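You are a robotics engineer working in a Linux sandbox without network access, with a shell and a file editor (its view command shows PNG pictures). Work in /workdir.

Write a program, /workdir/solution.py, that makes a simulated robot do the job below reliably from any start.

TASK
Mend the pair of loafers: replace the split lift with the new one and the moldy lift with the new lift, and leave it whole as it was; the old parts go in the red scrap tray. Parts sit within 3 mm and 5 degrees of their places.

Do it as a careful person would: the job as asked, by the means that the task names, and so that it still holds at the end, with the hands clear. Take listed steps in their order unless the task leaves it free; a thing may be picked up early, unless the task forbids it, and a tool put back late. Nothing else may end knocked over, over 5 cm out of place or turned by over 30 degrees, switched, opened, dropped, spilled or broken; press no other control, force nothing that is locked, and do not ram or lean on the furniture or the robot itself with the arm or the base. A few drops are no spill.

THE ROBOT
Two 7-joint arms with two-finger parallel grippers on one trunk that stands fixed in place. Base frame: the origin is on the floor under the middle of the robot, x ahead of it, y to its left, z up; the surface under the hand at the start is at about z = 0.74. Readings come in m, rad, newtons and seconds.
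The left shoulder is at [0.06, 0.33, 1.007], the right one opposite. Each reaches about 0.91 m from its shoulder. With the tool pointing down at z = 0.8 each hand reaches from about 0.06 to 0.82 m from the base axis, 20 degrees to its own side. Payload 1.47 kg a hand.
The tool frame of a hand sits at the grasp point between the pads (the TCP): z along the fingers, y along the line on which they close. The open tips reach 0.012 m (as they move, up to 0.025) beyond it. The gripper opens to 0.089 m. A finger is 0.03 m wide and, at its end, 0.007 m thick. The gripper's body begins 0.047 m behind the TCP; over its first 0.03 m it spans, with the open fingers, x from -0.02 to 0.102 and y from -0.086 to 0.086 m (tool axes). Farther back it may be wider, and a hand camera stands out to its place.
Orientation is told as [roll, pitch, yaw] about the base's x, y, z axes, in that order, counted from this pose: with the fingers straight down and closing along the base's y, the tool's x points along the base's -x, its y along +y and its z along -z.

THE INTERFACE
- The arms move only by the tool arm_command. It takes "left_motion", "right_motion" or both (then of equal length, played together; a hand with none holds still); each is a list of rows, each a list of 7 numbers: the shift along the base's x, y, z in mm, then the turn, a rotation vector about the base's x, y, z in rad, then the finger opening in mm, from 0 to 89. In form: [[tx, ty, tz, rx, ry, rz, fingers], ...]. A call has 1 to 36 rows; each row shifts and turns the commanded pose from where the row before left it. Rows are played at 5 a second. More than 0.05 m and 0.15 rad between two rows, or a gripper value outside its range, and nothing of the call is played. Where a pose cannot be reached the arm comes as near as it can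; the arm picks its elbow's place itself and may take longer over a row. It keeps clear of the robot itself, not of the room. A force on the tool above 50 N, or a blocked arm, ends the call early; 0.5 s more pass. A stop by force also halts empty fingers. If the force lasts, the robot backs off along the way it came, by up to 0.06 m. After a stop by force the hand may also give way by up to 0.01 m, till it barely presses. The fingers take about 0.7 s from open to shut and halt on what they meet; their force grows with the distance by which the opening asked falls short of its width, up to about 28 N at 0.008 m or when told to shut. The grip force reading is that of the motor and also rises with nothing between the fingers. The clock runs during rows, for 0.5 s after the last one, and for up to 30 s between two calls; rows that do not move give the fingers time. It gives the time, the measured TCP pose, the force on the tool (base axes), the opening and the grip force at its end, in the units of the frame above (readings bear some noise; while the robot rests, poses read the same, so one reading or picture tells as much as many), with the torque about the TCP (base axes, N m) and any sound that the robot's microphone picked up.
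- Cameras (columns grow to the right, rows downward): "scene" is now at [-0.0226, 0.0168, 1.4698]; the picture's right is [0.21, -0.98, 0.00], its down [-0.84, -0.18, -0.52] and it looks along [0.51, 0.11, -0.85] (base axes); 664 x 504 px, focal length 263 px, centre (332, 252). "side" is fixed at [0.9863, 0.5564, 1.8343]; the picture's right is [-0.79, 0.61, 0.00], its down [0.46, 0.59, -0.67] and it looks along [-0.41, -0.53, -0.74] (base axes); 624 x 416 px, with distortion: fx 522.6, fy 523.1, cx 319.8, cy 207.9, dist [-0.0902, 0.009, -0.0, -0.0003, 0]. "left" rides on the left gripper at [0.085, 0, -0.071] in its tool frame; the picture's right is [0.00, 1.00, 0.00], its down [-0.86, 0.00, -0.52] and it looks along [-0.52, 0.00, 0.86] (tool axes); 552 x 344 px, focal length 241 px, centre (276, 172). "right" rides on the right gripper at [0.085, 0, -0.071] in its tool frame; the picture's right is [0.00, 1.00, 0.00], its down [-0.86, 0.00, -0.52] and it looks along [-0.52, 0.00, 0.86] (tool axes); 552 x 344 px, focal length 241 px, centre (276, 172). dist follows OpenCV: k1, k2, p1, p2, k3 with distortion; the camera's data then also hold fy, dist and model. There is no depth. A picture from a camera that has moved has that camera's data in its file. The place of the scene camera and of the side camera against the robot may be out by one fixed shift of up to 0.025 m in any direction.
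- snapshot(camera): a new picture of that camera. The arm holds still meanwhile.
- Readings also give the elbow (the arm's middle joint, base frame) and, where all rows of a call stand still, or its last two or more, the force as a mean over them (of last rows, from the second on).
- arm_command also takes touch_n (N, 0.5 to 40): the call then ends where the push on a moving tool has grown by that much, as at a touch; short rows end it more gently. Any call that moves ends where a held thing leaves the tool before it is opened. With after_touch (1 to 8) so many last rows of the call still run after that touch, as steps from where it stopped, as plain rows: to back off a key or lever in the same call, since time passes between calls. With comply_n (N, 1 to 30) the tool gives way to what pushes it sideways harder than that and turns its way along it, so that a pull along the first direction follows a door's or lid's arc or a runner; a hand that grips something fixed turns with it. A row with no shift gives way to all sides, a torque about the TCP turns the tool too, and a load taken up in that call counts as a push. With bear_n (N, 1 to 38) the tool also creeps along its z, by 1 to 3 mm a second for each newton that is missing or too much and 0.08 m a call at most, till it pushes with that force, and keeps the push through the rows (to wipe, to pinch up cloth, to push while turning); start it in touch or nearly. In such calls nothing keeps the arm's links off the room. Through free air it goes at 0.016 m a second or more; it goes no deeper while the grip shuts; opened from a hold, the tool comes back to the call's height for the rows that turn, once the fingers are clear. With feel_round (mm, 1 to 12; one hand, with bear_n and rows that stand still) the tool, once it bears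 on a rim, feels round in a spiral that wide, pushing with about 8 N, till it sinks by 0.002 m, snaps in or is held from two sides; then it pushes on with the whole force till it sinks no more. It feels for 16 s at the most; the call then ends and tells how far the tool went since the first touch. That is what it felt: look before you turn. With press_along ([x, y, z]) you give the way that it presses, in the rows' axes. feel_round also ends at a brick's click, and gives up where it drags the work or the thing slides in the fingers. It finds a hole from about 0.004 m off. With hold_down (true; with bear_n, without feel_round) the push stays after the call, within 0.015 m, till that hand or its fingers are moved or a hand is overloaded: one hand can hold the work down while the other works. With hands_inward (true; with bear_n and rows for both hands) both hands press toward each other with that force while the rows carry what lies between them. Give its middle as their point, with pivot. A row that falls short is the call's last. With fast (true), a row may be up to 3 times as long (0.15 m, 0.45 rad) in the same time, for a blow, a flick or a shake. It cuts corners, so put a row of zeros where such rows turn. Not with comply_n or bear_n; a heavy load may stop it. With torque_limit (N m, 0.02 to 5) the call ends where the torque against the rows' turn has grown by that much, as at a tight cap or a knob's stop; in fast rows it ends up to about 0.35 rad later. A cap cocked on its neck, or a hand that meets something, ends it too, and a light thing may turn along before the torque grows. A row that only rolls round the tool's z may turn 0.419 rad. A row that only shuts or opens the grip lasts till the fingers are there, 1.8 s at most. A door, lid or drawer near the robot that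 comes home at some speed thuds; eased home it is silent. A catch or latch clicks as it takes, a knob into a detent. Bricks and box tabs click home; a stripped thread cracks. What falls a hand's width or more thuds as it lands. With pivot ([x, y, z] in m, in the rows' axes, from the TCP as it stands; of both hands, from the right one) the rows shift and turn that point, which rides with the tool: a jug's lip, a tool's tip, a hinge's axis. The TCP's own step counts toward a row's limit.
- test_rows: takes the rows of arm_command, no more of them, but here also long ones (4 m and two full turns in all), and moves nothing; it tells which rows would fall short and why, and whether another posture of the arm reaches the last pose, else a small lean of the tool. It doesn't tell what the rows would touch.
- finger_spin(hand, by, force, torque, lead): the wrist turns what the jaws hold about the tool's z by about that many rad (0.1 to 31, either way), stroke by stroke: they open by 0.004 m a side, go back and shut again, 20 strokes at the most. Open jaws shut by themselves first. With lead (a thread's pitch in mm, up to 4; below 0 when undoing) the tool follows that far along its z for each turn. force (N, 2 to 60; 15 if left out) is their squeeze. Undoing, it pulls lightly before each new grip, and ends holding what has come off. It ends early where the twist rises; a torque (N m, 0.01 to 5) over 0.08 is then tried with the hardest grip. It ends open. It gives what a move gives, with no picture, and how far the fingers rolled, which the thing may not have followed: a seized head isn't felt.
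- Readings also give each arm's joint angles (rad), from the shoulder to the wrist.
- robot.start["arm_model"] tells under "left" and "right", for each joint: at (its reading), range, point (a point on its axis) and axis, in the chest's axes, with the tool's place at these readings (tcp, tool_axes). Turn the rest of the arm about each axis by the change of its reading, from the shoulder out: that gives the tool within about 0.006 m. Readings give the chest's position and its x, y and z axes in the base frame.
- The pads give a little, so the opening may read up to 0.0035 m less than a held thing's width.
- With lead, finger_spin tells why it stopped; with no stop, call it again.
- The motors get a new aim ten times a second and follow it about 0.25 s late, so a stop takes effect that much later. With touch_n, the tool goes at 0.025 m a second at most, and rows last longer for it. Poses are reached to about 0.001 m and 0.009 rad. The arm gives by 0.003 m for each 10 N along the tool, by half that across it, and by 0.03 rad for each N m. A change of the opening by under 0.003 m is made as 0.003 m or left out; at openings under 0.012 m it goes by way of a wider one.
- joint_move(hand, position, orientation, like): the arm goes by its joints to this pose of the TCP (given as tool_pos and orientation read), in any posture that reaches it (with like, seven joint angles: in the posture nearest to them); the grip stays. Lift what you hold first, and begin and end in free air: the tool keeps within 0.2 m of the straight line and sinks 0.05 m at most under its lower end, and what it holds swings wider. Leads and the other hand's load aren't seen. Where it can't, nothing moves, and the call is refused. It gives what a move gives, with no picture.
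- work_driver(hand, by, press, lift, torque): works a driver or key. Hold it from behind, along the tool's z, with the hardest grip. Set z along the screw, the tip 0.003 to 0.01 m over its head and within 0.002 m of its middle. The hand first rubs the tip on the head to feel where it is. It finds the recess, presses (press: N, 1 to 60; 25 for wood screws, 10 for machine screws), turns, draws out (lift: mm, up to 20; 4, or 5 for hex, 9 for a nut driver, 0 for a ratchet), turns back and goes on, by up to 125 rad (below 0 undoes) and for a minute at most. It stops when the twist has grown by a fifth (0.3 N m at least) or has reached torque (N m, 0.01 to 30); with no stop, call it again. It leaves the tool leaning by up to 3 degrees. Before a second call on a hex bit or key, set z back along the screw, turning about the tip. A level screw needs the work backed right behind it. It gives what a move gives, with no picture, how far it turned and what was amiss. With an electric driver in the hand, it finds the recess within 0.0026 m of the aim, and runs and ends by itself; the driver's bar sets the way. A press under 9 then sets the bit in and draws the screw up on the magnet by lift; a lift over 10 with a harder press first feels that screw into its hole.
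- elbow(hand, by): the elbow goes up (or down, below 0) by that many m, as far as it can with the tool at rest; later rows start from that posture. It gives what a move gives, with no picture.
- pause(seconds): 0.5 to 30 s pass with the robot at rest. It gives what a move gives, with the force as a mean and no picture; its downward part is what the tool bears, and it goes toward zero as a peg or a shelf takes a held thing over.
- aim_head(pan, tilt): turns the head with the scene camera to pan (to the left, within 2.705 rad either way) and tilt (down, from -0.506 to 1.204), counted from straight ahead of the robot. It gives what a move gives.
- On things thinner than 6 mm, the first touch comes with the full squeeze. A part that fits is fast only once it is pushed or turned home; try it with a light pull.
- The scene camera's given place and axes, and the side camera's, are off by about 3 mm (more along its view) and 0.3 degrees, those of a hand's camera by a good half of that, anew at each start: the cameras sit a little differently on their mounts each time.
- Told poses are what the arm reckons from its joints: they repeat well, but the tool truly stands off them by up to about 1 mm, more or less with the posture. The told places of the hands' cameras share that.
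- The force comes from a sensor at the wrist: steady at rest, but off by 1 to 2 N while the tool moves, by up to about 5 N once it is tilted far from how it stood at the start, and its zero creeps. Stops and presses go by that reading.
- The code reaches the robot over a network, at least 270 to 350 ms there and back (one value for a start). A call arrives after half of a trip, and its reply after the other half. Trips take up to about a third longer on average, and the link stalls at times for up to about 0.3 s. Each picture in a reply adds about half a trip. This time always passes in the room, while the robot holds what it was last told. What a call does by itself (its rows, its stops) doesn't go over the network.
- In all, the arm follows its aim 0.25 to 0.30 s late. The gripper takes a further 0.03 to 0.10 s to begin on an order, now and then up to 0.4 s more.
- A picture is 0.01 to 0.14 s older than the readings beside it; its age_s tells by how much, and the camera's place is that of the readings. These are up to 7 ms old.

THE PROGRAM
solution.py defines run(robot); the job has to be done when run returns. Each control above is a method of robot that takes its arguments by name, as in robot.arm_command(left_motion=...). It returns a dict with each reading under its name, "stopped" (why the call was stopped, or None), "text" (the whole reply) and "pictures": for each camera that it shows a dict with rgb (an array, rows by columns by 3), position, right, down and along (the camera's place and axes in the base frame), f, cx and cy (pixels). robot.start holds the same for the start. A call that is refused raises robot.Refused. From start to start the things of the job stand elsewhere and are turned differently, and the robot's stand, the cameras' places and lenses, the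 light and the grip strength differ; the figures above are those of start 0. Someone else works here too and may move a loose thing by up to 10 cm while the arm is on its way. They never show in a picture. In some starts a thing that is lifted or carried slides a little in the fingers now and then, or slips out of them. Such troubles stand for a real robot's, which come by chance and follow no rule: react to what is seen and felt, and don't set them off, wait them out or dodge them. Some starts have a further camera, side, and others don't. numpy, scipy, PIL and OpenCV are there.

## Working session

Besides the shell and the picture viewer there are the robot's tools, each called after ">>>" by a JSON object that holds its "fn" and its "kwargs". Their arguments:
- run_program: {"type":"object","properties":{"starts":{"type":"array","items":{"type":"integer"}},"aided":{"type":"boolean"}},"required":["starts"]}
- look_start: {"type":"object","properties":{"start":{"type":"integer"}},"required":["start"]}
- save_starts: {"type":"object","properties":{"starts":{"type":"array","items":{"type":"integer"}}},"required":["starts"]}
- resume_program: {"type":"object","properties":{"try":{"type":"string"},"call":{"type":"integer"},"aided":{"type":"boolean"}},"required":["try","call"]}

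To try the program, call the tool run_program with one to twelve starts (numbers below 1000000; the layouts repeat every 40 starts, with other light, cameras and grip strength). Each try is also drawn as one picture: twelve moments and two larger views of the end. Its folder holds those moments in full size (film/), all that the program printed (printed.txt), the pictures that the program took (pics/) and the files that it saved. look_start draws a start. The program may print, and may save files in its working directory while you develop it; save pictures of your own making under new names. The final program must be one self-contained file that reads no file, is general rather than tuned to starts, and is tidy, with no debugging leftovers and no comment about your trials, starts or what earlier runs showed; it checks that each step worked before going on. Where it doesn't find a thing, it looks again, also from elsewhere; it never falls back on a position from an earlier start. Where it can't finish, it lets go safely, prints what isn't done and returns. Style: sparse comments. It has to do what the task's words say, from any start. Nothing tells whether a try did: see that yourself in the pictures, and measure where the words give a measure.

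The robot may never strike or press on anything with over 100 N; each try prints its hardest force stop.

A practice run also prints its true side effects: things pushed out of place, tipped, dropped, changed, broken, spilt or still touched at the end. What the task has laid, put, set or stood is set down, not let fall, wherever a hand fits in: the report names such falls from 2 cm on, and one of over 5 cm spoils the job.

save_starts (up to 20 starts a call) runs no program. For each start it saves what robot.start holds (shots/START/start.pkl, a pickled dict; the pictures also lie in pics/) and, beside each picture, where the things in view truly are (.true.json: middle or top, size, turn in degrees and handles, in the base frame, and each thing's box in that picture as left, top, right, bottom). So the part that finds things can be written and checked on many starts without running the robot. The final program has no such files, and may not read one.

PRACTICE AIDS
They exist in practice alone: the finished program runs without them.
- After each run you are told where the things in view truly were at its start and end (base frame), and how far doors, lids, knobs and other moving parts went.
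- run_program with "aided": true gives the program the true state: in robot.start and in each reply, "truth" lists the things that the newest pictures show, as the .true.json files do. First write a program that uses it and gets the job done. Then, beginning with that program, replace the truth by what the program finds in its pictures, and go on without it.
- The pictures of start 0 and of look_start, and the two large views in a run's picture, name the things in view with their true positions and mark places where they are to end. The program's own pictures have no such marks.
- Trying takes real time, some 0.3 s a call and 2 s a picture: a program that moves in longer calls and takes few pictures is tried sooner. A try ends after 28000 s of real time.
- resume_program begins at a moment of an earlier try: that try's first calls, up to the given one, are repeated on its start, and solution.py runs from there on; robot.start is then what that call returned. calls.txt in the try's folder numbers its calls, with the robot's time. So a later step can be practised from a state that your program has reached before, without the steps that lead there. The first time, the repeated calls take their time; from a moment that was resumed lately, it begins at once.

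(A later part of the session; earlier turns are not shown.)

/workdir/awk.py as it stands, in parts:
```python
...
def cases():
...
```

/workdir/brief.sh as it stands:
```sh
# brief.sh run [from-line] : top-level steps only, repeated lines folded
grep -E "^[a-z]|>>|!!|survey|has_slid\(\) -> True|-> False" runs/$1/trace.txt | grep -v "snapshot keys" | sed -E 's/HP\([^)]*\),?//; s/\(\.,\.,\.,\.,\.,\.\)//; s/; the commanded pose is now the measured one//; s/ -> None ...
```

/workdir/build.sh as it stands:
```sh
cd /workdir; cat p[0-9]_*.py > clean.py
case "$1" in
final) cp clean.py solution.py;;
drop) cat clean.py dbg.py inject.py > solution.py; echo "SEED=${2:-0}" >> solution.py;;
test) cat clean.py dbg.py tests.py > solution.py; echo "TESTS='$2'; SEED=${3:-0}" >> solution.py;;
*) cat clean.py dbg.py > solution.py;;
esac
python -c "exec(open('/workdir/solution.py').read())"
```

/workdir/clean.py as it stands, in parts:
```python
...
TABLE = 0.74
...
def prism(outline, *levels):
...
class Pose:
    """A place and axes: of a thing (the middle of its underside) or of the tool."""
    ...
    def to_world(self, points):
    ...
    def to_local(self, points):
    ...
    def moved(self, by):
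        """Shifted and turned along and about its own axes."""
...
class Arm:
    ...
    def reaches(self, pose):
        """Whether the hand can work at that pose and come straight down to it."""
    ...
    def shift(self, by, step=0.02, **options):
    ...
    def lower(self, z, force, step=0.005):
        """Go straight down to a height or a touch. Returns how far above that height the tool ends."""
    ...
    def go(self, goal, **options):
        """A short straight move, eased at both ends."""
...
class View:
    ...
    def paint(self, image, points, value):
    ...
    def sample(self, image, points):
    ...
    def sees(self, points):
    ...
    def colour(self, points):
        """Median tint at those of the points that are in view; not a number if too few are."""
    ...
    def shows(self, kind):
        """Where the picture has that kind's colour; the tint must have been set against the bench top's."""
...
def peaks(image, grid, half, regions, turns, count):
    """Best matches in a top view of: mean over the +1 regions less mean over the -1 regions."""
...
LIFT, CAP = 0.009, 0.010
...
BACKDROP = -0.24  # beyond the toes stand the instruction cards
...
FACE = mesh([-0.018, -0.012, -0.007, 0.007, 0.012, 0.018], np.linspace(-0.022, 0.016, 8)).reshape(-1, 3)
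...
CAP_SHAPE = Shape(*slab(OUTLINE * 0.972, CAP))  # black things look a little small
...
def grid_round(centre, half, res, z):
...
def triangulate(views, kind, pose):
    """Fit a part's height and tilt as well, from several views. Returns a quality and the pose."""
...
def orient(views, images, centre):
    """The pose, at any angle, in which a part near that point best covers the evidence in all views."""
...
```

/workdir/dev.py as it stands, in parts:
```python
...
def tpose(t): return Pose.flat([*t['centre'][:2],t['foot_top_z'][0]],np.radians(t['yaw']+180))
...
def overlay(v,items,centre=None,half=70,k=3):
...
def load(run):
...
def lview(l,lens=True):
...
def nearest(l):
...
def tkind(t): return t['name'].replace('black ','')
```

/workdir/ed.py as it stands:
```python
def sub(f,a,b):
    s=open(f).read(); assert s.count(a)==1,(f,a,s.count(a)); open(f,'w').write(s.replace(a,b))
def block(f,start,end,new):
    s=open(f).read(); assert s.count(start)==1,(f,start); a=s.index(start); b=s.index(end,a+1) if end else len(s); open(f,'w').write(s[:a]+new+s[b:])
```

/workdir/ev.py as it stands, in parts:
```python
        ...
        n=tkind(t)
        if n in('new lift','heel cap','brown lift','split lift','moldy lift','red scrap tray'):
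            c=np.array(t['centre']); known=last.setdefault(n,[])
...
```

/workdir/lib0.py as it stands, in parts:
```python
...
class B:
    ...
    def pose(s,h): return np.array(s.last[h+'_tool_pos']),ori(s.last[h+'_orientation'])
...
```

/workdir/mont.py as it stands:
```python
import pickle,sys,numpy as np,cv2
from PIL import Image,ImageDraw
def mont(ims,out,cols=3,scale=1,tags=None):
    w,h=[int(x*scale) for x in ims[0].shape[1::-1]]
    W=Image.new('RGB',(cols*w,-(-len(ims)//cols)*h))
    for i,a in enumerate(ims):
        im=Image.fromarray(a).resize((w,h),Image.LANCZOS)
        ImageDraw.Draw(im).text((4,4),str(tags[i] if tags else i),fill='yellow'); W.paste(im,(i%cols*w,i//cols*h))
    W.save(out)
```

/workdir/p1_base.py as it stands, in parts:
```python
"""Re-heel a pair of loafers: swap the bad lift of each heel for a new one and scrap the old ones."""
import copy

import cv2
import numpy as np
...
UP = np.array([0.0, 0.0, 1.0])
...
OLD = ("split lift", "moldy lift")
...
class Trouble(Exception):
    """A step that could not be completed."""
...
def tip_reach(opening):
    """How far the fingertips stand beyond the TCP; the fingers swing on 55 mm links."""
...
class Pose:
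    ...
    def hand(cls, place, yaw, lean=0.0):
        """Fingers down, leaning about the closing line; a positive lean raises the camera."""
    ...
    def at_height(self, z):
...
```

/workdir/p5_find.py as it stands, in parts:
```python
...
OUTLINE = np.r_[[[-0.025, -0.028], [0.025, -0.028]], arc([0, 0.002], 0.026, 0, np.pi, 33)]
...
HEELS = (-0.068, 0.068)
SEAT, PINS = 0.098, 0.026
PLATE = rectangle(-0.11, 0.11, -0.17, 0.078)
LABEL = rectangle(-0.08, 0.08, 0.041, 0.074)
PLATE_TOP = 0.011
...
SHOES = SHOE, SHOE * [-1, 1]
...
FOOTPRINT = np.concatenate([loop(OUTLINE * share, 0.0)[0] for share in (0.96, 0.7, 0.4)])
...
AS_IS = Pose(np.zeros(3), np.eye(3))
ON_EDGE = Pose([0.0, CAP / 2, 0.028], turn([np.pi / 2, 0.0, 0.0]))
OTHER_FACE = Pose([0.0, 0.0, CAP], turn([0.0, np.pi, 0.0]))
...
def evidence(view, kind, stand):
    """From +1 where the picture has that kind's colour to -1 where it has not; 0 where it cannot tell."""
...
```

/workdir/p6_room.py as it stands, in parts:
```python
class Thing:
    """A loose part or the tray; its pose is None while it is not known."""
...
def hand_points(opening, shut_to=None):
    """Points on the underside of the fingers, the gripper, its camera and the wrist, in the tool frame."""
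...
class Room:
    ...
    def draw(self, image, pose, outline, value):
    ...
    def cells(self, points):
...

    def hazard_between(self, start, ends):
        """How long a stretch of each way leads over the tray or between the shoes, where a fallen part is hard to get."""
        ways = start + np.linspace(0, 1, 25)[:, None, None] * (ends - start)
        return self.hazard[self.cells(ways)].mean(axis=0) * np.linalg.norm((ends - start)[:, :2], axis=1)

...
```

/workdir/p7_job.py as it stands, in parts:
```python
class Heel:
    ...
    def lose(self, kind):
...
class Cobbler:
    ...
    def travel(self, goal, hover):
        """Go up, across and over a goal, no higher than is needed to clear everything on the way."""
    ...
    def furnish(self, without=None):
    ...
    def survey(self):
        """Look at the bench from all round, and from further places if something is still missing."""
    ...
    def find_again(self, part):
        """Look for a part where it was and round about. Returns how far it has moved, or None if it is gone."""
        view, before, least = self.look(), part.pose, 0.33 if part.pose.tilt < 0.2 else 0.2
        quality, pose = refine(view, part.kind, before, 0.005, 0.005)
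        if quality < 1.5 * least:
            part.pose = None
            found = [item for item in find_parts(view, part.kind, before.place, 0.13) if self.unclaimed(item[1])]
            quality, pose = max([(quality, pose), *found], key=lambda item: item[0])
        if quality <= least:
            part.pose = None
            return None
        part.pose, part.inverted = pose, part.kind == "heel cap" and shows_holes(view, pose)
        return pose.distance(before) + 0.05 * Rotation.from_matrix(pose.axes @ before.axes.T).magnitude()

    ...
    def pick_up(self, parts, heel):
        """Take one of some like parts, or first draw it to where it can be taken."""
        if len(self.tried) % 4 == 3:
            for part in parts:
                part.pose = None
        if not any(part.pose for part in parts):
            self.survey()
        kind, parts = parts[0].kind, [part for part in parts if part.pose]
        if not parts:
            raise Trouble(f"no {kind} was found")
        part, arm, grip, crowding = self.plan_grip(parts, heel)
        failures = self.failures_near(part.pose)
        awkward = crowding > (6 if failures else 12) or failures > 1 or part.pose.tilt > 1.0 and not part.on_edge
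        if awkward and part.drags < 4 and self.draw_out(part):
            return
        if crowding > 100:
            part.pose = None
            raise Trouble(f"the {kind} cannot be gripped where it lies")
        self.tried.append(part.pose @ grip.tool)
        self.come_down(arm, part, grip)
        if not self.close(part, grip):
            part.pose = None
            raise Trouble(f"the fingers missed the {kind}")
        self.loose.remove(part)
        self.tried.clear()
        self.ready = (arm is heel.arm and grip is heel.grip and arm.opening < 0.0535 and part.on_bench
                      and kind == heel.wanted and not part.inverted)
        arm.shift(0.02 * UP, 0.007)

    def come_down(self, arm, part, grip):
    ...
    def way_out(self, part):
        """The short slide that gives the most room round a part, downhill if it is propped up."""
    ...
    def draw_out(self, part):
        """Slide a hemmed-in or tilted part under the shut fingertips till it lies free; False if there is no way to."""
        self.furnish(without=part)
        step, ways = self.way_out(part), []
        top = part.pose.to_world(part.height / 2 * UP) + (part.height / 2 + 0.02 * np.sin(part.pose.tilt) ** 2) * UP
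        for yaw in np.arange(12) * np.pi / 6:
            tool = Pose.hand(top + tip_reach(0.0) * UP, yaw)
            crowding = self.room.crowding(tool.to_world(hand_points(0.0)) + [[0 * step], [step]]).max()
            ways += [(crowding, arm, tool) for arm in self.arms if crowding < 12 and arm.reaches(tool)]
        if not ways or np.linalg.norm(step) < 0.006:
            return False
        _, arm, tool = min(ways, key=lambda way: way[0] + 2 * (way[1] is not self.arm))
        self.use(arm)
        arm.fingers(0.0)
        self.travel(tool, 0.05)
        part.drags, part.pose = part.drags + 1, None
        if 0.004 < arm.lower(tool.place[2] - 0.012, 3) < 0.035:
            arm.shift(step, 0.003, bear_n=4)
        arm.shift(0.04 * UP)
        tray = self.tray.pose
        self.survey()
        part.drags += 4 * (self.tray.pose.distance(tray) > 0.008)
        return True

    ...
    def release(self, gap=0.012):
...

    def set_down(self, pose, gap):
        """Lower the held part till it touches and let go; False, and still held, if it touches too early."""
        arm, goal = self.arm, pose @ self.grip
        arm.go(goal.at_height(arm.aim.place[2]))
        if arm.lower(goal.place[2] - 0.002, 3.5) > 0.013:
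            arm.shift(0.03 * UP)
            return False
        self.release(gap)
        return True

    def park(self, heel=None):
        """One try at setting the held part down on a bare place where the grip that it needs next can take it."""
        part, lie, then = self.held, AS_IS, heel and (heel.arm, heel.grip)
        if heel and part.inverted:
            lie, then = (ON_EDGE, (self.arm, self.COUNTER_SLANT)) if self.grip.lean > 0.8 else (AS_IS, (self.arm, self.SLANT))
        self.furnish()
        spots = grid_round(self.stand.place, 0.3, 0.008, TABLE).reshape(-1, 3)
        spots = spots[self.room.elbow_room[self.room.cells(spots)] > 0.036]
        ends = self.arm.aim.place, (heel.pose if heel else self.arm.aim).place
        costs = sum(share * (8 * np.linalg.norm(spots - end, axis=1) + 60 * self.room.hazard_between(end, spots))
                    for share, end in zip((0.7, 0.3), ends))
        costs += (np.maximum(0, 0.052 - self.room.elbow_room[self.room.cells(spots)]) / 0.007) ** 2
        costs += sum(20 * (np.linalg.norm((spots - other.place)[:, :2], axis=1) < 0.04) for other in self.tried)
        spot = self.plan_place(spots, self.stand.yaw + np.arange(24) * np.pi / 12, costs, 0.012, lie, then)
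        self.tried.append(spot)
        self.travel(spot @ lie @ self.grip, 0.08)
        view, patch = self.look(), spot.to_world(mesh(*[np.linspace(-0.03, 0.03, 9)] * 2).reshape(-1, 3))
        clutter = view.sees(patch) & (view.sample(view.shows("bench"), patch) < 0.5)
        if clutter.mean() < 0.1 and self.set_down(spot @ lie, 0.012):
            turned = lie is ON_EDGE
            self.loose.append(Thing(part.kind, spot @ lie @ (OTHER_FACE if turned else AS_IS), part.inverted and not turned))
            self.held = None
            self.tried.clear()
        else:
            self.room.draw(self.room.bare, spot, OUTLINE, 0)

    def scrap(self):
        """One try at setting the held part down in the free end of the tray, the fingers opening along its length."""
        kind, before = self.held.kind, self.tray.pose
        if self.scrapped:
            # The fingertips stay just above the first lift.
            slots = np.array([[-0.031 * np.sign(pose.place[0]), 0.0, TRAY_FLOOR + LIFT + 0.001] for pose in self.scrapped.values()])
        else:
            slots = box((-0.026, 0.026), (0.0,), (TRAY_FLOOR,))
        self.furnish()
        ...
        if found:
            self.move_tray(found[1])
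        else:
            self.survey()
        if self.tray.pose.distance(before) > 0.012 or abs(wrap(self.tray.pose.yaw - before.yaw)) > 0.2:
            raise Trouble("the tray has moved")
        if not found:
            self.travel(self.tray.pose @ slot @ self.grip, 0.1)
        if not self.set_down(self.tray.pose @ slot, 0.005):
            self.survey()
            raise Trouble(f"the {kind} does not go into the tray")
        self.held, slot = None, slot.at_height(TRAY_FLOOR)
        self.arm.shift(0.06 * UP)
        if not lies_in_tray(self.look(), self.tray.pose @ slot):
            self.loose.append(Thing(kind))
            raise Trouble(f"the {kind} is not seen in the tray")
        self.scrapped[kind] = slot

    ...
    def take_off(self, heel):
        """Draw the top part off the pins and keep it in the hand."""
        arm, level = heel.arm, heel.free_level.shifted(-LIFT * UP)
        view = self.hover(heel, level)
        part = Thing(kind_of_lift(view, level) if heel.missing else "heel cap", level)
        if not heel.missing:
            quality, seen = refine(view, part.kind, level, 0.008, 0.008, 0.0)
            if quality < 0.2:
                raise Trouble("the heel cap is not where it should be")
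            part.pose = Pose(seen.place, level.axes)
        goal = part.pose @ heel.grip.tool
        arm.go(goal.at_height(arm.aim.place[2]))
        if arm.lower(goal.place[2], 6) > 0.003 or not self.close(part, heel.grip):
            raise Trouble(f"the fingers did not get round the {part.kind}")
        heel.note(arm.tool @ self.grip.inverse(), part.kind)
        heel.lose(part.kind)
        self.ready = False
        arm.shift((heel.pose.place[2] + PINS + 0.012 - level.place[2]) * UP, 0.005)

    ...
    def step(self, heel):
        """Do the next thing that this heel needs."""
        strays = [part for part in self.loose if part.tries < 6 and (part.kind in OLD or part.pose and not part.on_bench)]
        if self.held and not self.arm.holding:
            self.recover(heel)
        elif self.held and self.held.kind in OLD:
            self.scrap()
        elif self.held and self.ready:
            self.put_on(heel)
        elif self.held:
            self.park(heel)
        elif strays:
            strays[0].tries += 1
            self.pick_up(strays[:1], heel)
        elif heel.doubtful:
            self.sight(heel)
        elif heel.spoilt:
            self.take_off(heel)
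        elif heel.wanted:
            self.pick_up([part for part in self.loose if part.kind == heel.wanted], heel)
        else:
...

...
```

```bash
cd /workdir && grep -E "refine\(heel.*0.0050,0.0050.*pic(102|127|135|143|15[0-9]|16[0-9]|17[0-9])\]|plan_grip\(\(heel|lower.*pic15[23]" runs/023_start18/trace.txt | sed -E 's/HP\([^)]*\),?//; s/heel cap//g' | cut -c1-150 | tail -22; python ev.py 023_start9 9 999 | grep -A6 "DROP heel cap" | cut -c1-110
```

```text
  refine(,P(0.3978,0.0218,0.7510;70.7),0.0050,0.0050) -> (0.3082,P(0.3978,0.0214,0.7510;70.5))  [t905 pic135]
 plan_grip((@P(0.3979,0.0218,0.7510;69.9)),) -> (@P(0.3979,0.0218,0.7510;69.9),left,G(-165,-0.20),3.6159)  [t924 pic142]
  refine(,P(0.3979,0.0218,0.7510;69.9),0.0050,0.0050) -> (0.2926,P(0.3978,0.0214,0.7510;70.3))  [t946 pic143]
 plan_grip((@P(0.3980,0.0217,0.7510;71.0)),) -> (@P(0.3980,0.0217,0.7510;71.0),right,G(-135,0.00),62.3855)  [t965 pic150]
  refine(,P(0.3980,0.0217,0.7510;71.0),0.0050,0.0050) -> (0.3696,P(0.3986,0.0214,0.7510;69.8))  [t996 pic152]
 lower(0.8032,5) -> -0.0003 [-0.9 -0.3 -0.6] [t1001 pic152]
  refine(,P(0.3986,0.0214,0.7510;69.8),0.0050,0.0050) -> (0.3473,P(0.3988,0.0214,0.7510;70.0))  [t1001 pic153]
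 lower(0.7732,5) -> 0.0093 [-1.   0.4 -0.4] [t1005 pic153]
 plan_grip((@P(0.3988,0.0214,0.7510;70.0)),) -> (@P(0.3988,0.0214,0.7510;70.0),left,G(-165,-0.20),3.6159)  [t1006 pic153]
  refine(,P(0.3988,0.0214,0.7510;70.0),0.0050,0.0050) -> (0.2983,P(0.3978,0.0214,0.7510;70.2))  [t1021 pic154]
 plan_grip((@P(0.3974,0.0217,0.7510;71.6)),) -> (@P(0.3974,0.0217,0.7510;71.6),left,G(-135,-0.20),64.0000)  [t1041 pic161]
  refine(,P(0.3974,0.0217,0.7510;71.6),0.0050,0.0050) -> (0.3497,P(0.3985,0.0219,0.7510;70.4))  [t1064 pic162]
  refine(,P(0.3985,0.0219,0.7510;70.4),0.0050,0.0050) -> (0.2892,P(0.3992,0.0212,0.7510;70.4))  [t1068 pic163]
 plan_grip((@P(0.3977,0.0240,0.7510;71.3)),) -> (@P(0.3977,0.0240,0.7510;71.3),left,G(15,0.45),62.3855)  [t1095 pic170]
  refine(,P(0.3977,0.0240,0.7510;71.3),0.0050,0.0050) -> (0.5994,P(0.3975,0.0246,0.7510;70.4))  [t1117 pic171]
  refine(,P(0.3975,0.0246,0.7510;70.4),0.0050,0.0050) -> (0.4819,P(0.3983,0.0251,0.7510;70.1))  [t1122 pic172]
 plan_grip((@P(0.2888,0.0140,0.7400;135.0)),) -> (@P(0.2888,0.0140,0.7400;135.0),left,G(90,1.00),0.1612)  [t1151 pic174]
  refine(,P(0.2888,0.0140,0.7400;135.0),0.0050,0.0050) -> (0.7615,P(0.2908,0.0122,0.7400;135.3))  [t1158 pic175]
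  refine(,P(0.2908,0.0122,0.7400;135.3),0.0050,0.0050) -> (0.6873,P(0.2905,0.0120,0.7400;135.3))  [t1163 pic176]
 plan_grip((@P(0.2833,0.0504,0.7680;150.0)),) -> (@P(0.2833,0.0504,0.7680;150.0),left,G(90,1.00),0.0000)  [t1187 pic178]
  refine(,P(0.2833,0.0504,0.7680;150.0),0.0050,0.0050) -> (0.8996,P(0.2831,0.0504,0.7695;-120.0))  [t1195 pic179]
 plan_grip((@P(0.2808,-0.0580,0.7400;120.0)),) -> (@P(0.2808,-0.0580,0.7400;120.0),left,G(-90,0.00),0.2500)  [t1227 pic182]
DROP heel cap 0.96 [0.081 0.018 0.175] pic 63
put_on !! a part slipped out of the left hand [t451 pic62]
recover()  [t476 pic70]
 draw_out(heel cap@[285,80,23]) -> False  [t476 pic70]
pick_up !! the heel cap cannot be gripped where it lies [t476 pic70]
 draw_out(heel cap@[286,81,25]) -> False  [t510 pic77]
pick_up !! the heel cap cannot be gripped where it lies [t510 pic77]
```

```bash
cd /workdir && python - <<'E'
from ed import *
block('p5_find.py','def evidence(','def orient','''def evidence(view, kind, stand):
    """From +1 where the picture has that kind's colour to -1 where it has not; near 0 where it cannot tell."""
    least, most = -np.ones_like(view.clear), np.ones_like(view.clear)
    if kind == "heel cap":
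        view.paint(most, stand.to_world(prism(PLATE * 1.02, 0.0, PLATE_TOP)), 0.0)
        view.paint(most, stand.to_world(prism(LABEL, PLATE_TOP)), 1.0)
    for shoe, x in zip(SHOES, HEELS):
        view.paint(least, stand.to_world(prism(shoe, 0.03, 0.125)), -0.3)
        view.paint(most, stand.to_world(prism(shoe, 0.06, 0.125)), 0.6 * (kind == "heel cap"))
        view.paint(most, stand.to_world(prism(OUTLINE * 1.1 + [x, 0], SEAT, SEAT + 0.03)), 0.0)
    return cv2.GaussianBlur(np.clip(2 * view.shows(kind) - view.clear, least, most), (0, 0), 1.0)


''')
import awk,pickle
C=awk.cases(); pickle.dump([(r,g,t,[{k:v for k,v in l.items() if k!='T'} for l in ls]) for r,g,t,ls in C],open('awk.pkl','wb')); print(len(C),[(n,c[0],c[2]['tilt']) for n,c in enumerate(C) if n>=35])
E
export OMP_NUM_THREADS=1 OPENBLAS_NUM_THREADS=1; time python awk2.py "[7,2,8,9,13,19,*range(35,50)]" | cut -c1-130
```

```text
40 [(35, '023_start20', 62), (36, '023_start22', 169), (37, '023_start3', 167), (38, '023_start9', 107), (39, '023_start9', 20)]
7 018_start24 heel cap tilt 57 | None  11s
2 018_start10 heel cap tilt 16 | [ 3  0 -1] 15 q0.95  10s
8 018_start8 heel cap tilt 14 | [-1  0 -1] 12 q0.94  11s
9 018_start8 heel cap tilt 17 | [-1  0  0] 17 q1.00  10s
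13 021_start11 heel cap tilt 17 | [-1  3 -5] 2 q0.87  11s
19 021_start27 heel cap tilt 24 | [2 0 0] 23 q1.00  11s
35 023_start20 heel cap tilt 62 | [ 24   9 -34] 9 q0.49 [(0, 84, 51, -2)] 11s
36 023_start22 split lift tilt 11 | [-1  0  2] 10 q0.76  9s
37 023_start3 brown lift tilt 13 | [-1 -1  0] 14 q1.00  4s
38 023_start9 heel cap tilt 73 | [-470  -26  -20] 1 q1.09  11s
39 023_start9 moldy lift tilt 20 | [-2  0  1] 19 q0.77  7s
real	1m0.631s
user	1m50.454s
sys	0m2.857s
```

```bash
cd /workdir && cat > t.py <<'E'
from dev import *
C=pickle.load(open('awk.pkl','rb')); ims=[]
for n in (7,35):
    run,g,t,ls=C[n]
    for l in ls: l['T']=Pose(*l['tool'])
    views=[lview(l) for l in ls]; stand=Pose(*ls[0]['stand']); kind=tkind(t); c=np.array(t['centre'])
    f=lambda p:f"{np.round(1000*(p.to_world([0,0,.005])-c)).astype(int)} {np.degrees(p.tilt):.0f}"
    images, grid = [evidence(view, kind, stand) for view in views], grid_round(stand.place, 0.36, 0.004, TABLE + 0.018)
    o=orient(views,images,c); print(n,f(o),[ (f(p),round(float(q),2)) for q,p in (triangulate(views,kind,o.moved([0,0,0,0,0,a])) for a in np.arange(6)*np.pi/3)])
    votes = sum(view.sample(image, grid) for view, image in zip(views, images)) / (1 + sum(view.sees(grid) for view in views))
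    votes = np.maximum(votes, 0) * (stand.to_local(grid)[..., 1] > BACKDROP)
    print([(round(float(s),2),f(b)) for s,b in peaks(votes, grid, 0.05, ((OUTLINE * 1.7, -1), (OUTLINE * 0.8, 1)), [0.0], 19) if np.linalg.norm(b.place-c)<.06])
    a=[];b=[]
    for v,im in zip(views,images):
        a.append(overlay(v,[(CAP_SHAPE,o)],c,half=40,k=2)); w=copy.copy(v); w.rgb=np.dstack([(im+1)*127]*3); b.append(overlay(w,[],c,half=40,k=2))
    ims+=[np.hstack(a),np.hstack(b)]
cv2.imwrite('v/a.png',np.vstack(ims)[...,::-1])
E
python t.py
```

```text
7 [ 6 -2 13] 66 [('[3 1 6] 64', 0.4), ('[-1  3  4] 65', 0.44), ('[1 3 8] 66', 0.42), ('[2 3 7] 63', 0.32), ('[0 2 6] 66', 0.38), ('[ 4  8 27] 70', 0.23)]
[]
35 [  2 -10 -16] 18 [('[  3  -8 -17] 9', 0.48), ('[ 11   0 -15] 30', 0.31), ('[ 5 -5  2] 21', 0.46), ('[ 5 -2  1] 24', 0.38), ('[ 10  -5 -14] 17', 0.35), ('[ 6 -4 -2] 27', 0.38)]
[(0.26, '[ 12  -3 -14] 0')]
```

View /workdir/v/a.png

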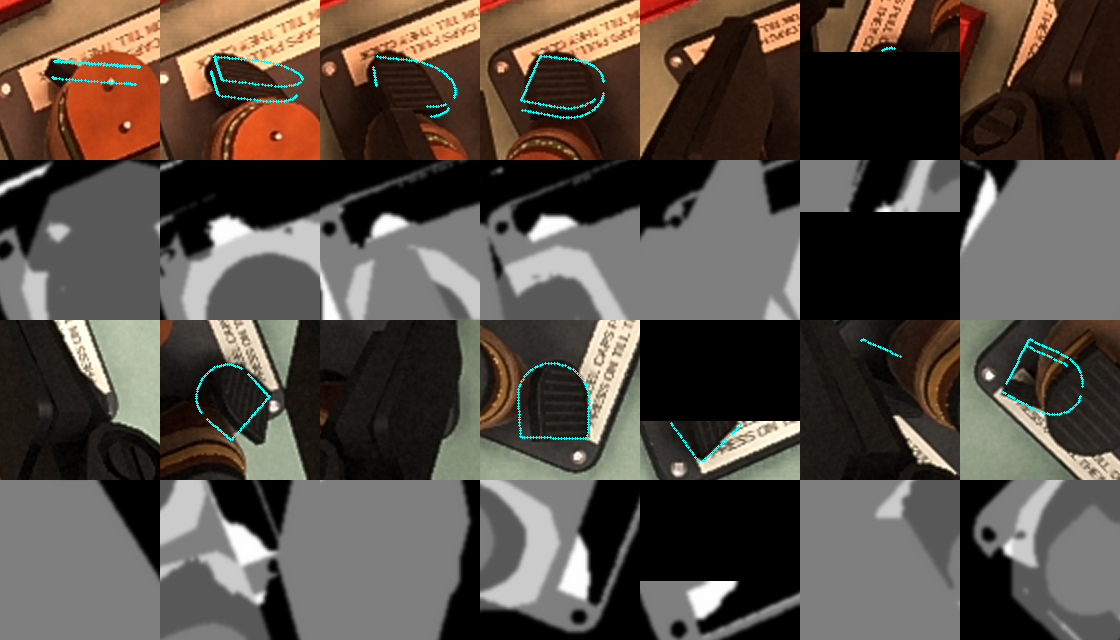

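```bash
cd /workdir && cp bak/023/p5_find.py . && python - <<'E'
from ed import *
sub('p7_job.py','0.33 if part.pose.tilt < 0.2 else 0.2','0.33 if part.on_bench else 0.2')
sub('p7_job.py','part.pose.tilt > 1.0 and','part.pose.tilt > 1.15 and')
sub('p7_job.py','''        self.ready = (arm is heel.arm and grip is heel.grip and arm.opening < 0.0535 and part.on_bench
                      and kind == heel.wanted and not part.inverted)
        arm.shift(0.02 * UP, 0.007)
''','''        self.ready = kind in OLD or (arm is heel.arm and grip is heel.grip and arm.opening < 0.0535 and part.on_bench
                                     and kind == heel.wanted and not part.inverted)
        if part.pose.place[2] < TABLE + 0.04 and self.room.overhung(part):
            arm.shift(0.003 * UP + self.way_out(part), 0.004, touch_n=8)
        arm.shift(0.02 * UP, 0.007)
''')
sub('p6_room.py','''    def hazard_between(''','''    def overhung(self, part):
        return self.fixed[self.cells(part.pose.to_world(FOOTPRINT))].max() > SEAT

    def hazard_between(''')
block('p7_job.py','        for yaw in np.arange(12) * np.pi / 6:\n            tool = Pose.hand(top','        if not ways or','''        for yaw, lean in itertools.product(np.arange(12) * np.pi / 6, (0.0, 0.4, -0.4)):
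            tool = Pose.hand(top + 0.015 * np.sin(abs(lean)) * UP, yaw, lean).moved([0, 0, -tip_reach(0.0), 0, 0, 0])
            crowding = self.room.crowding(tool.to_world(hand_points(0.0)) + [[0 * step], [step]]).max()
            ways += [(crowding + 10 * abs(lean) + 2 * (arm is not self.arm), arm, tool) for arm in self.arms if crowding < 14]
        ways = [way for way in sorted(ways, key=lambda way: way[0]) if way[1].reaches(way[2])]
''')
sub('p7_job.py','''        _, arm, tool = min(ways, key=lambda way: way[0] + 2 * (way[1] is not self.arm))
''','''        _, arm, tool = ways[0]
''')
sub('p7_job.py','''        self.travel(tool, 0.05)
''','''        self.travel(tool, 0.06)
''')
sub('p7_job.py','''< 0.035:
            arm.shift(step, 0.003, bear_n=4)''','''< 0.05:
            arm.shift(step, 0.003, bear_n=4, press_along=[0.0, 0.0, -1.0])''')
sub('p1_base.py','import copy\n','import copy\nimport itertools\n')
block('p7_job.py','    def set_down(self','    def park(self','''    def set_down(self, pose, gap, slack=0.013):
        """Lower the held part till it touches and let go. Returns how early it touched; beyond the slack it is kept."""
        arm, goal = self.arm, pose @ self.grip
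        arm.go(goal.at_height(arm.aim.place[2]))
        early = arm.lower(goal.place[2] - 0.002, 3.5)
        if early > slack:
            arm.shift(0.03 * UP)
        else:
            self.release(gap)
        return early

''')
block('p7_job.py','        if clutter.mean() < 0.1 and self.set_down','    def scrap(self','''        early = self.set_down(spot @ lie, 0.012, 0.04) if clutter.mean() < 0.1 else None
        if self.arm.holding:
            self.room.draw(self.room.bare, spot, OUTLINE, 0)
            return
        turned = lie is ON_EDGE
        part.pose, part.inverted = spot @ lie @ (OTHER_FACE if turned else AS_IS), part.inverted and not turned
        self.loose.append(part)
        self.held = None
        self.tried.clear()
        if early > 0.013:
            part.pose = None
            self.survey()

''')
sub('p7_job.py','''        if not self.set_down(self.tray.pose @ slot, 0.005):
            self.survey()
''','''        self.set_down(self.tray.pose @ slot, 0.005)
        if self.arm.holding:
            self.ready = False
            self.survey()
''')
sub('p7_job.py','''        heel.lose(part.kind)
        self.ready = False
''','''        heel.lose(part.kind)
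        self.ready = part.kind in OLD
''')
sub('p7_job.py','''        elif self.held and self.held.kind in OLD:
            self.scrap()
''','''        elif self.held and self.ready and self.held.kind in OLD:
            self.scrap()
''')
sub('p7_job.py','''            self.loose.append(Thing(kind))
            raise Trouble(f"the {kind} is not seen''','''            self.loose.append(Thing(kind))
            raise Trouble(f"the {kind} is not seen''')
E
grep -n "tries\|drags" p7_job.py
```

```text
252:        if awkward and part.drags < 4 and self.draw_out(part):
315:        part.drags, part.pose = part.drags + 1, None
321:        part.drags += 4 * (self.tray.pose.distance(tray) > 0.008)
556:        strays = [part for part in self.loose if part.tries < 6 and (part.kind in OLD or part.pose and not part.on_bench)]
566:            strays[0].tries += 1
```

```bash
cd /workdir && python - <<'E'
from ed import *
sub('p7_job.py','''self.room.overhung(part):
''','''self.room.overhung(part):
            self.furnish()
''')
E
sh build.sh; cat > t.py <<'E'
from dev import *
ims=[]
for run,kind in (('022_start3','new lift'),('023_start3','brown lift')):
    L=load(run); got={}
    for l in L:
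        t=nearest(l)
        if l['tag']=='find_again' and t and tkind(t)==kind and l['T'].place[2]<.81: got.setdefault(t.get('tilt',0)>170,[]).append((l,t))
    for k in (False,True):
        l,t=got[k][-1]; v=lview(l); ims.append(overlay(v,[],np.array(t['centre']),half=75,k=2)); print(kind,k,t.get('tilt'),v.colour(tpose(t).to_world(FACE+LIFT*UP)).round(2))
cv2.imwrite('v/a.png',np.hstack(ims)[...,::-1])
E
python t.py
```

```text
new lift False 0 [-0.22  0.7   0.06]
new lift True 180 [-0.18  0.85  0.09]
brown lift False 167 [-1.12  0.66 -0.21]
brown lift True 180 [-1.34  0.46 -0.21]
```

View /workdir/v/a.png

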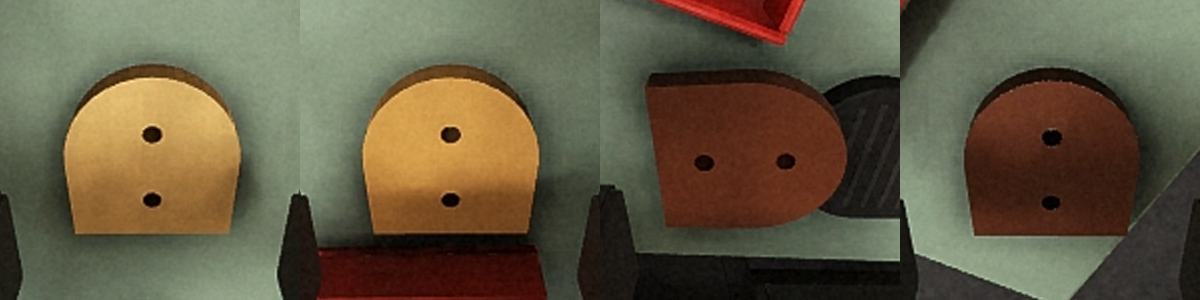

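```bash
cd /workdir && mkdir -p bak/024 && cp p[0-9]_*.py bak/024/ && sh build.sh
```

```text
(no output)
```

>>> {"fn": "run_program", "kwargs": {"starts": [82,85,87,93,96,97,101,105], "aided": true}}

```text
start 82: the program ran to its end; ended at 886 s after 482 calls; force stops 0; side effects: none; picture: runs/024_start82/film.png
truly, at the start (base frame, m): new lift middle [0.697, 0.098, 0.744], turned -151.0 degrees; brown lift middle [0.578, -0.038, 0.851], turned -180.0 degrees; new lift middle [0.665, -0.037, 0.744], turned -138.0 degrees; brown lift middle [0.442, -0.038, 0.851], turned -180.0 degrees; black heel cap middle [0.578, -0.038, 0.861], turned -180.0 degrees; black heel cap middle [0.442, -0.038, 0.861], turned -180.0 degrees; split lift middle [0.578, -0.038, 0.842], turned -180.0 degrees; moldy lift middle [0.442, -0.038, 0.842], turned -180.0 degrees; red scrap tray top [0.4, 0.12, 0.744], turned -180.0 degrees; leaflet middle [0.512, -0.372, 0.873], turned -179.0 degrees; red scrap tray middle [0.4, 0.12, 0.752], turned -180.0 degrees
truly, at the end (base frame, m): new lift middle [0.578, -0.038, 0.842], turned 180.0 degrees; brown lift middle [0.578, -0.038, 0.851], turned -180.0 degrees; new lift middle [0.442, -0.038, 0.842], turned -180.0 degrees; brown lift middle [0.442, -0.038, 0.851], turned 180.0 degrees; black heel cap middle [0.578, -0.038, 0.861], turned -180.0 degrees; black heel cap middle [0.442, -0.038, 0.861], turned -179.0 degrees; split lift middle [0.377, 0.123, 0.748], turned 179.0 degrees; moldy lift middle [0.434, 0.118, 0.748], turned 0.0 degrees; red scrap tray top [0.403, 0.12, 0.744], turned -180.0 degrees; red scrap tray middle [0.403, 0.12, 0.752], turned -180.0 degrees; leaflet middle [0.512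, -0.372, 0.873], turned -179.0 degrees; sign mast middle [0.815, -0.1, 0.834], turned 0.0 degrees; medium post middle [0.795, -0.025, 0.778], turned -180.0 degrees
Setback: a part slipped out of the left hand.
Setback: a part slipped out of the right hand.
Setback: a part slipped out of the right hand.
Setback: a part slipped out of the left hand.
Both loafers are mended and the old lifts are in the tray.

start 85: the program ran to its end; ended at 642 s after 359 calls; force stops 0; side effects: none; picture: runs/024_start85/film.png
truly, at the start (base frame, m): new lift middle [0.706, -0.029, 0.744], turned 72.0 degrees; brown lift middle [0.578, -0.188, 0.851], turned -180.0 degrees; new lift middle [0.718, -0.197, 0.744], turned 176.0 degrees; brown lift middle [0.442, -0.188, 0.851], turned -180.0 degrees; black heel cap middle [0.578, -0.188, 0.861], turned -180.0 degrees; black heel cap middle [0.442, -0.188, 0.861], turned -180.0 degrees; split lift middle [0.578, -0.188, 0.842], turned -180.0 degrees; moldy lift middle [0.442, -0.188, 0.842], turned -180.0 degrees; red scrap tray top [0.482, -0.027, 0.744], turned 178.0 degrees; red scrap tray middle [0.482, -0.027, 0.752], turned 178.0 degrees
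truly, at the end (base frame, m): new lift middle [0.579, -0.187, 0.842], turned 180.0 degrees; brown lift middle [0.578, -0.187, 0.851], turned -180.0 degrees; new lift middle [0.442, -0.188, 0.842], turned 180.0 degrees; brown lift middle [0.442, -0.188, 0.851], turned -180.0 degrees; black heel cap middle [0.578, -0.188, 0.861], turned -180.0 degrees; black heel cap middle [0.442, -0.188, 0.861], turned -179.0 degrees; split lift middle [0.459, -0.023, 0.748], turned 178.0 degrees; moldy lift middle [0.516, -0.028, 0.748], turned -2.0 degrees; red scrap tray top [0.485, -0.027, 0.744], turned 178.0 degrees; red scrap tray middle [0.485, -0.027, 0.752], turned 178.0 degrees; leaflet middle [0.548, -0.5, 0.873], turned -174.0 degrees; sign mast middle [0.815, -0.25, 0.834], turned 0.0 degrees; medium post middle [0.795, -0.175, 0.778], turned -180.0 degrees
Setback: a part slipped out of the right hand.
Both loafers are mended and the old lifts are in the tray.

start 87: the program ran to its end; ended at 1588 s after 724 calls; force stops 0; side effects: heel cap1 on the floor; picture: runs/024_start87/film.png
truly, at the start (base frame, m): new lift middle [0.707, -0.119, 0.744], turned 166.0 degrees; brown lift middle [0.578, -0.088, 0.851], turned -180.0 degrees; new lift middle [0.357, -0.075, 0.744], turned 144.0 degrees; brown lift middle [0.442, -0.088, 0.851], turned -180.0 degrees; black heel cap middle [0.578, -0.088, 0.861], turned -180.0 degrees; black heel cap middle [0.442, -0.088, 0.861], turned -180.0 degrees; split lift middle [0.578, -0.088, 0.842], turned -180.0 degrees; moldy lift middle [0.442, -0.088, 0.842], turned -180.0 degrees; red scrap tray top [0.4, 0.07, 0.744], turned -180.0 degrees; red scrap tray middle [0.4, 0.07, 0.752],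 turned -180.0 degrees; leaflet middle [0.536, -0.414, 0.873], turned 179.0 degrees
truly, at the end (base frame, m): new lift middle [0.442, -0.088, 0.842], turned 180.0 degrees; brown lift middle [0.579, -0.088, 0.851], turned -180.0 degrees; new lift middle [0.578, -0.088, 0.842], turned -180.0 degrees; brown lift middle [0.442, -0.088, 0.851], turned -180.0 degrees; black heel cap middle [0.578, -0.088, 0.861], turned 180.0 degrees; black heel cap middle [0.291, -0.236, 0.005], turned 8.0 degrees; split lift middle [0.374, 0.072, 0.748], turned 180.0 degrees; moldy lift middle [0.433, 0.069, 0.748], turned 0.0 degrees; red scrap tray top [0.402, 0.071, 0.744], turned 180.0 degrees; leaflet middle [0.536, -0.414, 0.873], turned 179.0 degrees; red scrap tray middle [0.402, 0.071, 0.752], turned 180.0 degrees
Setback: a part slipped out of the left hand.
Setback: a part slipped out of the left hand.
Setback: a part slipped out of the left hand.
Setback: no heel cap was found.
Setback: no heel cap was found.
Setback: no heel cap was found.
Setback: no heel cap was found.
Setback: no heel cap was found.
Setback: no heel cap was found.
Setback: no heel cap was found.
Setback: no heel cap was found.
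Setback: no heel cap was found.
Setback: no heel cap was found.
Setback: no heel cap was found.
Setback: no heel cap was found.
Setback: no heel cap was found.
Not done: the heel with the moldy lift is not mended.

start 93: the program ran to its end; ended at 581 s after 326 calls; force stops 0; side effects: none; picture: runs/024_start93/film.png
truly, at the start (base frame, m): new lift middle [0.627, -0.003, 0.744], turned 98.0 degrees; brown lift middle [0.578, -0.138, 0.851], turned -180.0 degrees; new lift middle [0.708, -0.217, 0.744], turned 147.0 degrees; brown lift middle [0.442, -0.138, 0.851], turned -180.0 degrees; black heel cap middle [0.578, -0.138, 0.861], turned -180.0 degrees; black heel cap middle [0.442, -0.138, 0.861], turned -180.0 degrees; split lift middle [0.578, -0.138, 0.842], turned -180.0 degrees; moldy lift middle [0.442, -0.138, 0.842], turned -180.0 degrees; red scrap tray top [0.4, 0.02, 0.744], turned -180.0 degrees; red scrap tray middle [0.4, 0.02, 0.752], turned -180.0 degrees; leaflet middle [0.521, -0.454, 0.873], turned -176.0 degrees
truly, at the end (base frame, m): new lift middle [0.578, -0.138, 0.842], turned 180.0 degrees; brown lift middle [0.578, -0.137, 0.851], turned 180.0 degrees; new lift middle [0.442, -0.138, 0.842], turned 179.0 degrees; brown lift middle [0.442, -0.138, 0.851], turned -180.0 degrees; black heel cap middle [0.578, -0.138, 0.861], turned -180.0 degrees; black heel cap middle [0.442, -0.138, 0.861], turned -179.0 degrees; split lift middle [0.375, 0.022, 0.748], turned 179.0 degrees; moldy lift middle [0.432, 0.02, 0.748], turned -179.0 degrees; red scrap tray top [0.402, 0.02, 0.744], turned -180.0 degrees; red scrap tray middle [0.402, 0.02, 0.752], turned -180.0 degrees; leaflet middle [0.521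, -0.454, 0.873], turned -176.0 degrees; sign mast middle [0.815, -0.2, 0.834], turned 0.0 degrees; medium post middle [0.795, -0.125, 0.778], turned -180.0 degrees
Both loafers are mended and the old lifts are in the tray.

start 96: the program ran to its end; ended at 599 s after 339 calls; force stops 0; side effects: none; picture: runs/024_start96/film.png
truly, at the start (base frame, m): new lift middle [0.755, 0.157, 0.744], turned -55.0 degrees; brown lift middle [0.628, -0.038, 0.851], turned -180.0 degrees; new lift middle [0.705, 0.03, 0.744], turned -95.0 degrees; brown lift middle [0.492, -0.038, 0.851], turned -180.0 degrees; black heel cap middle [0.628, -0.038, 0.861], turned -180.0 degrees; black heel cap middle [0.492, -0.038, 0.861], turned -180.0 degrees; split lift middle [0.628, -0.038, 0.842], turned -180.0 degrees; moldy lift middle [0.492, -0.038, 0.842], turned -180.0 degrees; red scrap tray top [0.536, 0.135, 0.744], turned -28.0 degrees; red scrap tray middle [0.536, 0.135, 0.752], turned -28.0 degrees; leaflet middle [0.629, -0.334, 0.873], turned 176.0 degrees
truly, at the end (base frame, m): new lift middle [0.628, -0.038, 0.842], turned 180.0 degrees; brown lift middle [0.628, -0.038, 0.851], turned 179.0 degrees; new lift middle [0.492, -0.038, 0.842], turned -180.0 degrees; brown lift middle [0.492, -0.038, 0.851], turned 180.0 degrees; black heel cap middle [0.628, -0.038, 0.861], turned 180.0 degrees; black heel cap middle [0.492, -0.038, 0.861], turned -180.0 degrees; split lift middle [0.557, 0.124, 0.748], turned 152.0 degrees; moldy lift middle [0.506, 0.151, 0.748], turned 152.0 degrees; red scrap tray top [0.533, 0.137, 0.744], turned -28.0 degrees; red scrap tray middle [0.533, 0.137, 0.752], turned -28.0 degrees; leaflet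 middle [0.629, -0.334, 0.873], turned 176.0 degrees; sign mast middle [0.865, -0.1, 0.834], turned 0.0 degrees; medium post middle [0.845, -0.025, 0.778], turned -180.0 degrees
Both loafers are mended and the old lifts are in the tray.

start 97: the program ran to its end; ended at 542 s after 305 calls; force stops 0; side effects: none; picture: runs/024_start97/film.png
truly, at the start (base frame, m): new lift middle [0.635, -0.047, 0.744], turned 56.0 degrees; brown lift middle [0.628, -0.188, 0.851], turned -180.0 degrees; new lift middle [0.732, -0.11, 0.744], turned 63.0 degrees; brown lift middle [0.492, -0.188, 0.851], turned -180.0 degrees; black heel cap middle [0.628, -0.188, 0.861], turned -180.0 degrees; black heel cap middle [0.492, -0.188, 0.861], turned -180.0 degrees; split lift middle [0.628, -0.188, 0.842], turned -180.0 degrees; moldy lift middle [0.492, -0.188, 0.842], turned -180.0 degrees; red scrap tray top [0.45, -0.03, 0.744], turned -180.0 degrees; red scrap tray middle [0.45, -0.03, 0.752], turned -180.0 degrees
truly, at the end (base frame, m): new lift middle [0.628, -0.187, 0.842], turned 180.0 degrees; brown lift middle [0.628, -0.187, 0.851], turned 180.0 degrees; new lift middle [0.493, -0.188, 0.842], turned -180.0 degrees; brown lift middle [0.492, -0.188, 0.851], turned -180.0 degrees; black heel cap middle [0.628, -0.188, 0.861], turned -180.0 degrees; black heel cap middle [0.492, -0.188, 0.861], turned -180.0 degrees; split lift middle [0.427, -0.026, 0.748], turned -180.0 degrees; moldy lift middle [0.484, -0.03, 0.748], turned -180.0 degrees; red scrap tray top [0.454, -0.03, 0.744], turned -180.0 degrees; red scrap tray middle [0.454, -0.03, 0.752], turned -180.0 degrees; leaflet middle [0.684, -0.487, 0.873], turned 173.0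 degrees; sign mast middle [0.865, -0.25, 0.834], turned 0.0 degrees; medium post middle [0.845, -0.175, 0.778], turned -180.0 degrees
Both loafers are mended and the old lifts are in the tray.

start 101: the program ran to its end; ended at 669 s after 357 calls; force stops 0; side effects: none; picture: runs/024_start101/film.png
truly, at the start (base frame, m): new lift middle [0.685, -0.09, 0.744], turned 89.0 degrees; brown lift middle [0.578, -0.088, 0.851], turned -180.0 degrees; new lift middle [0.602, 0.045, 0.744], turned -160.0 degrees; brown lift middle [0.442, -0.088, 0.851], turned -180.0 degrees; black heel cap middle [0.578, -0.088, 0.861], turned -180.0 degrees; black heel cap middle [0.442, -0.088, 0.861], turned -180.0 degrees; split lift middle [0.578, -0.088, 0.842], turned -180.0 degrees; moldy lift middle [0.442, -0.088, 0.842], turned -180.0 degrees; red scrap tray top [0.4, 0.07, 0.744], turned -180.0 degrees; red scrap tray middle [0.4, 0.07, 0.752], turned -180.0 degrees; leaflet middle [0.551, -0.394, 0.873], turned 174.0 degrees
truly, at the end (base frame, m): new lift middle [0.443, -0.088, 0.842], turned -180.0 degrees; brown lift middle [0.578, -0.088, 0.851], turned -180.0 degrees; new lift middle [0.578, -0.088, 0.842], turned -180.0 degrees; brown lift middle [0.442, -0.088, 0.851], turned -180.0 degrees; black heel cap middle [0.578, -0.088, 0.861], turned -180.0 degrees; black heel cap middle [0.442, -0.088, 0.861], turned 179.0 degrees; split lift middle [0.377, 0.072, 0.748], turned -179.0 degrees; moldy lift middle [0.434, 0.073, 0.748], turned -179.0 degrees; red scrap tray top [0.404, 0.07, 0.744], turned -180.0 degrees; red scrap tray middle [0.404, 0.07, 0.752], turned -180.0 degrees; leaflet middle [0.551, -0.394, 0.873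], turned 174.0 degrees; sign mast middle [0.815, -0.15, 0.834], turned 0.0 degrees; medium post middle [0.795, -0.075, 0.778], turned -180.0 degrees
Setback: a part slipped out of the left hand.
Both loafers are mended and the old lifts are in the tray.

start 105: the program ran to its end; ended at 585 s after 325 calls; force stops 0; side effects: none; picture: runs/024_start105/film.png
truly, at the start (base frame, m): new lift middle [0.519, 0.079, 0.744], turned -58.0 degrees; brown lift middle [0.528, -0.038, 0.851], turned -180.0 degrees; new lift middle [0.308, -0.014, 0.744], turned 31.0 degrees; brown lift middle [0.392, -0.038, 0.851], turned -180.0 degrees; black heel cap middle [0.528, -0.038, 0.861], turned -180.0 degrees; black heel cap middle [0.392, -0.038, 0.861], turned -180.0 degrees; split lift middle [0.528, -0.038, 0.842], turned -180.0 degrees; moldy lift middle [0.392, -0.038, 0.842], turned -180.0 degrees; red scrap tray top [0.35, 0.12, 0.744], turned -180.0 degrees; leaflet middle [0.528, -0.318, 0.873], turned -170.0 degrees; red scrap tray middle [0.35, 0.12, 0.752], turned -180.0 degrees
truly, at the end (base frame, m): new lift middle [0.528, -0.038, 0.842], turned -180.0 degrees; brown lift middle [0.528, -0.038, 0.851], turned -180.0 degrees; new lift middle [0.392, -0.038, 0.842], turned -180.0 degrees; brown lift middle [0.392, -0.038, 0.851], turned 180.0 degrees; black heel cap middle [0.528, -0.038, 0.861], turned 180.0 degrees; black heel cap middle [0.392, -0.038, 0.861], turned 180.0 degrees; split lift middle [0.327, 0.119, 0.748], turned 180.0 degrees; moldy lift middle [0.384, 0.123, 0.748], turned 0.0 degrees; red scrap tray top [0.354, 0.12, 0.744], turned 180.0 degrees; red scrap tray middle [0.354, 0.12, 0.752],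 turned 180.0 degrees; leaflet middle [0.528, -0.318, 0.873], turned -170.0 degrees; sign mast middle [0.765, -0.1, 0.834], turned 0.0 degrees; medium post middle [0.745, -0.025, 0.778], turned -180.0 degrees
Both loafers are mended and the old lifts are in the tray.
```

```bash
cd /workdir && python drops.py 024 | cut -c1-100; for s in 82 87; do grep -B3 "a part slipped" runs/024_start$s/trace.txt | grep -E ">>|close\(|pick_up\(|take_off" | sed -E 's/HP\([^)]*\),?//; s/the commanded pose is now the measured one//; s/the held thing left the tool/LEFT/' | cut -c1-170; done; ls runs/024_start82; grep -m3 -n "" runs/024_start82/calls.txt | cut -c1-200
```

```text
024_101 real split lift pic 15 [-146  158    8] 9 
024_82 real new lift pic 24 [159  98   4] 9 
024_82 real new lift pic 68 [175   6   4] 9 
024_82 real new lift pic 79 [157  45   4] 9 
024_82 real new lift pic 90 None None 
024_85 real new lift pic 21 [206 171   4] 9 
024_87 real heel cap pic 9 [177 234   5] 10 
024_87 real heel cap pic 56 [-218 -150 -735] 10 
024_87 real brown lift pic 72 [ 25 157   4] 9 
 close(new lift@P(0.6744,0.0688,0.7400;15.1),G(-90,0.00)) -> True  [t203 pic24]
pick_up((new lift@P(0.6653,-0.0375,0.7400;42.0),new lift@P(0.6744,0.0688,0.7400;15.1)),) -> None  [t205 pic24]
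   >> 206.7 None stopped in row 5 (left hand): LEFT;  P(0.6741,0.0679,0.8748;-75.1) 0.04 [ 0.5  0.1 -0.8] 
pick_up((new lift@P(0.6953,-0.0343,0.7400;42.0)),) -> None  [t541 pic68]
   >> 542.8 None stopped in row 1 (right hand): LEFT;  P(0.6959,-0.0352,0.7878;-48.0) 0.04 [-0.4  0.1 -0.9] 
 close(new lift@P(0.6851,-0.0336,0.7400;39.4),G(-165,0.00)) -> True  [t611 pic79]
pick_up((new lift@P(0.6851,-0.0336,0.7400;39.4)),) -> None  [t613 pic79]
   >> jump failed Trouble a part slipped out of the right hand
   >> jump 2.3 dq 1.65 err 0.0 stopped (right hand): LEFT;  thud P(0.6718,0.0135,0.8638;-167.7)
 close(new lift@P(0.6673,0.0053,0.7400;11.1),G(-180,0.00)) -> True  [t683 pic90]
   >> 685.1 None stopped in row 3 (left hand): LEFT;  P(0.6673,0.0054,0.7846;-168.9) 0.0397 [ 0.2  0.2 -0.8] 
take_off() -> None  [t63 pic9]
   >> 70.6 None stopped in row 4 (left hand): LEFT;  P(0.5774,0.0442,0.8449;-90.2) 0.04 [-0.2 -0.2  0.1] 
   >> 405.2 pop None P(0.4416,-0.0914,0.9004;-89.9) 0.052 [ 0.7  0.  -0.2] 
take_off() -> None  [t405 pic56]
   >> jump failed Trouble a part slipped out of the left hand
   >> jump 5.3 dq 0.98 err 0.0 stopped (left hand): LEFT;  thud P(0.3571,-0.0735,0.9149;28.4)
take_off() -> None  [t508 pic72]
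   >> 514.4 thud stopped in row 3 (left hand): LEFT;  P(0.5378,0.0690,0.8741;-90.2) 0.04 [ 0.7 -0.3  0.1] 
calls.txt
film
film.png
log.pkl
pics
printed.txt
solution.py
trace.txt
1:1 3.8 s joint_move
2:2 7.6 s joint_move
3:3 9.4 s joint_move
```

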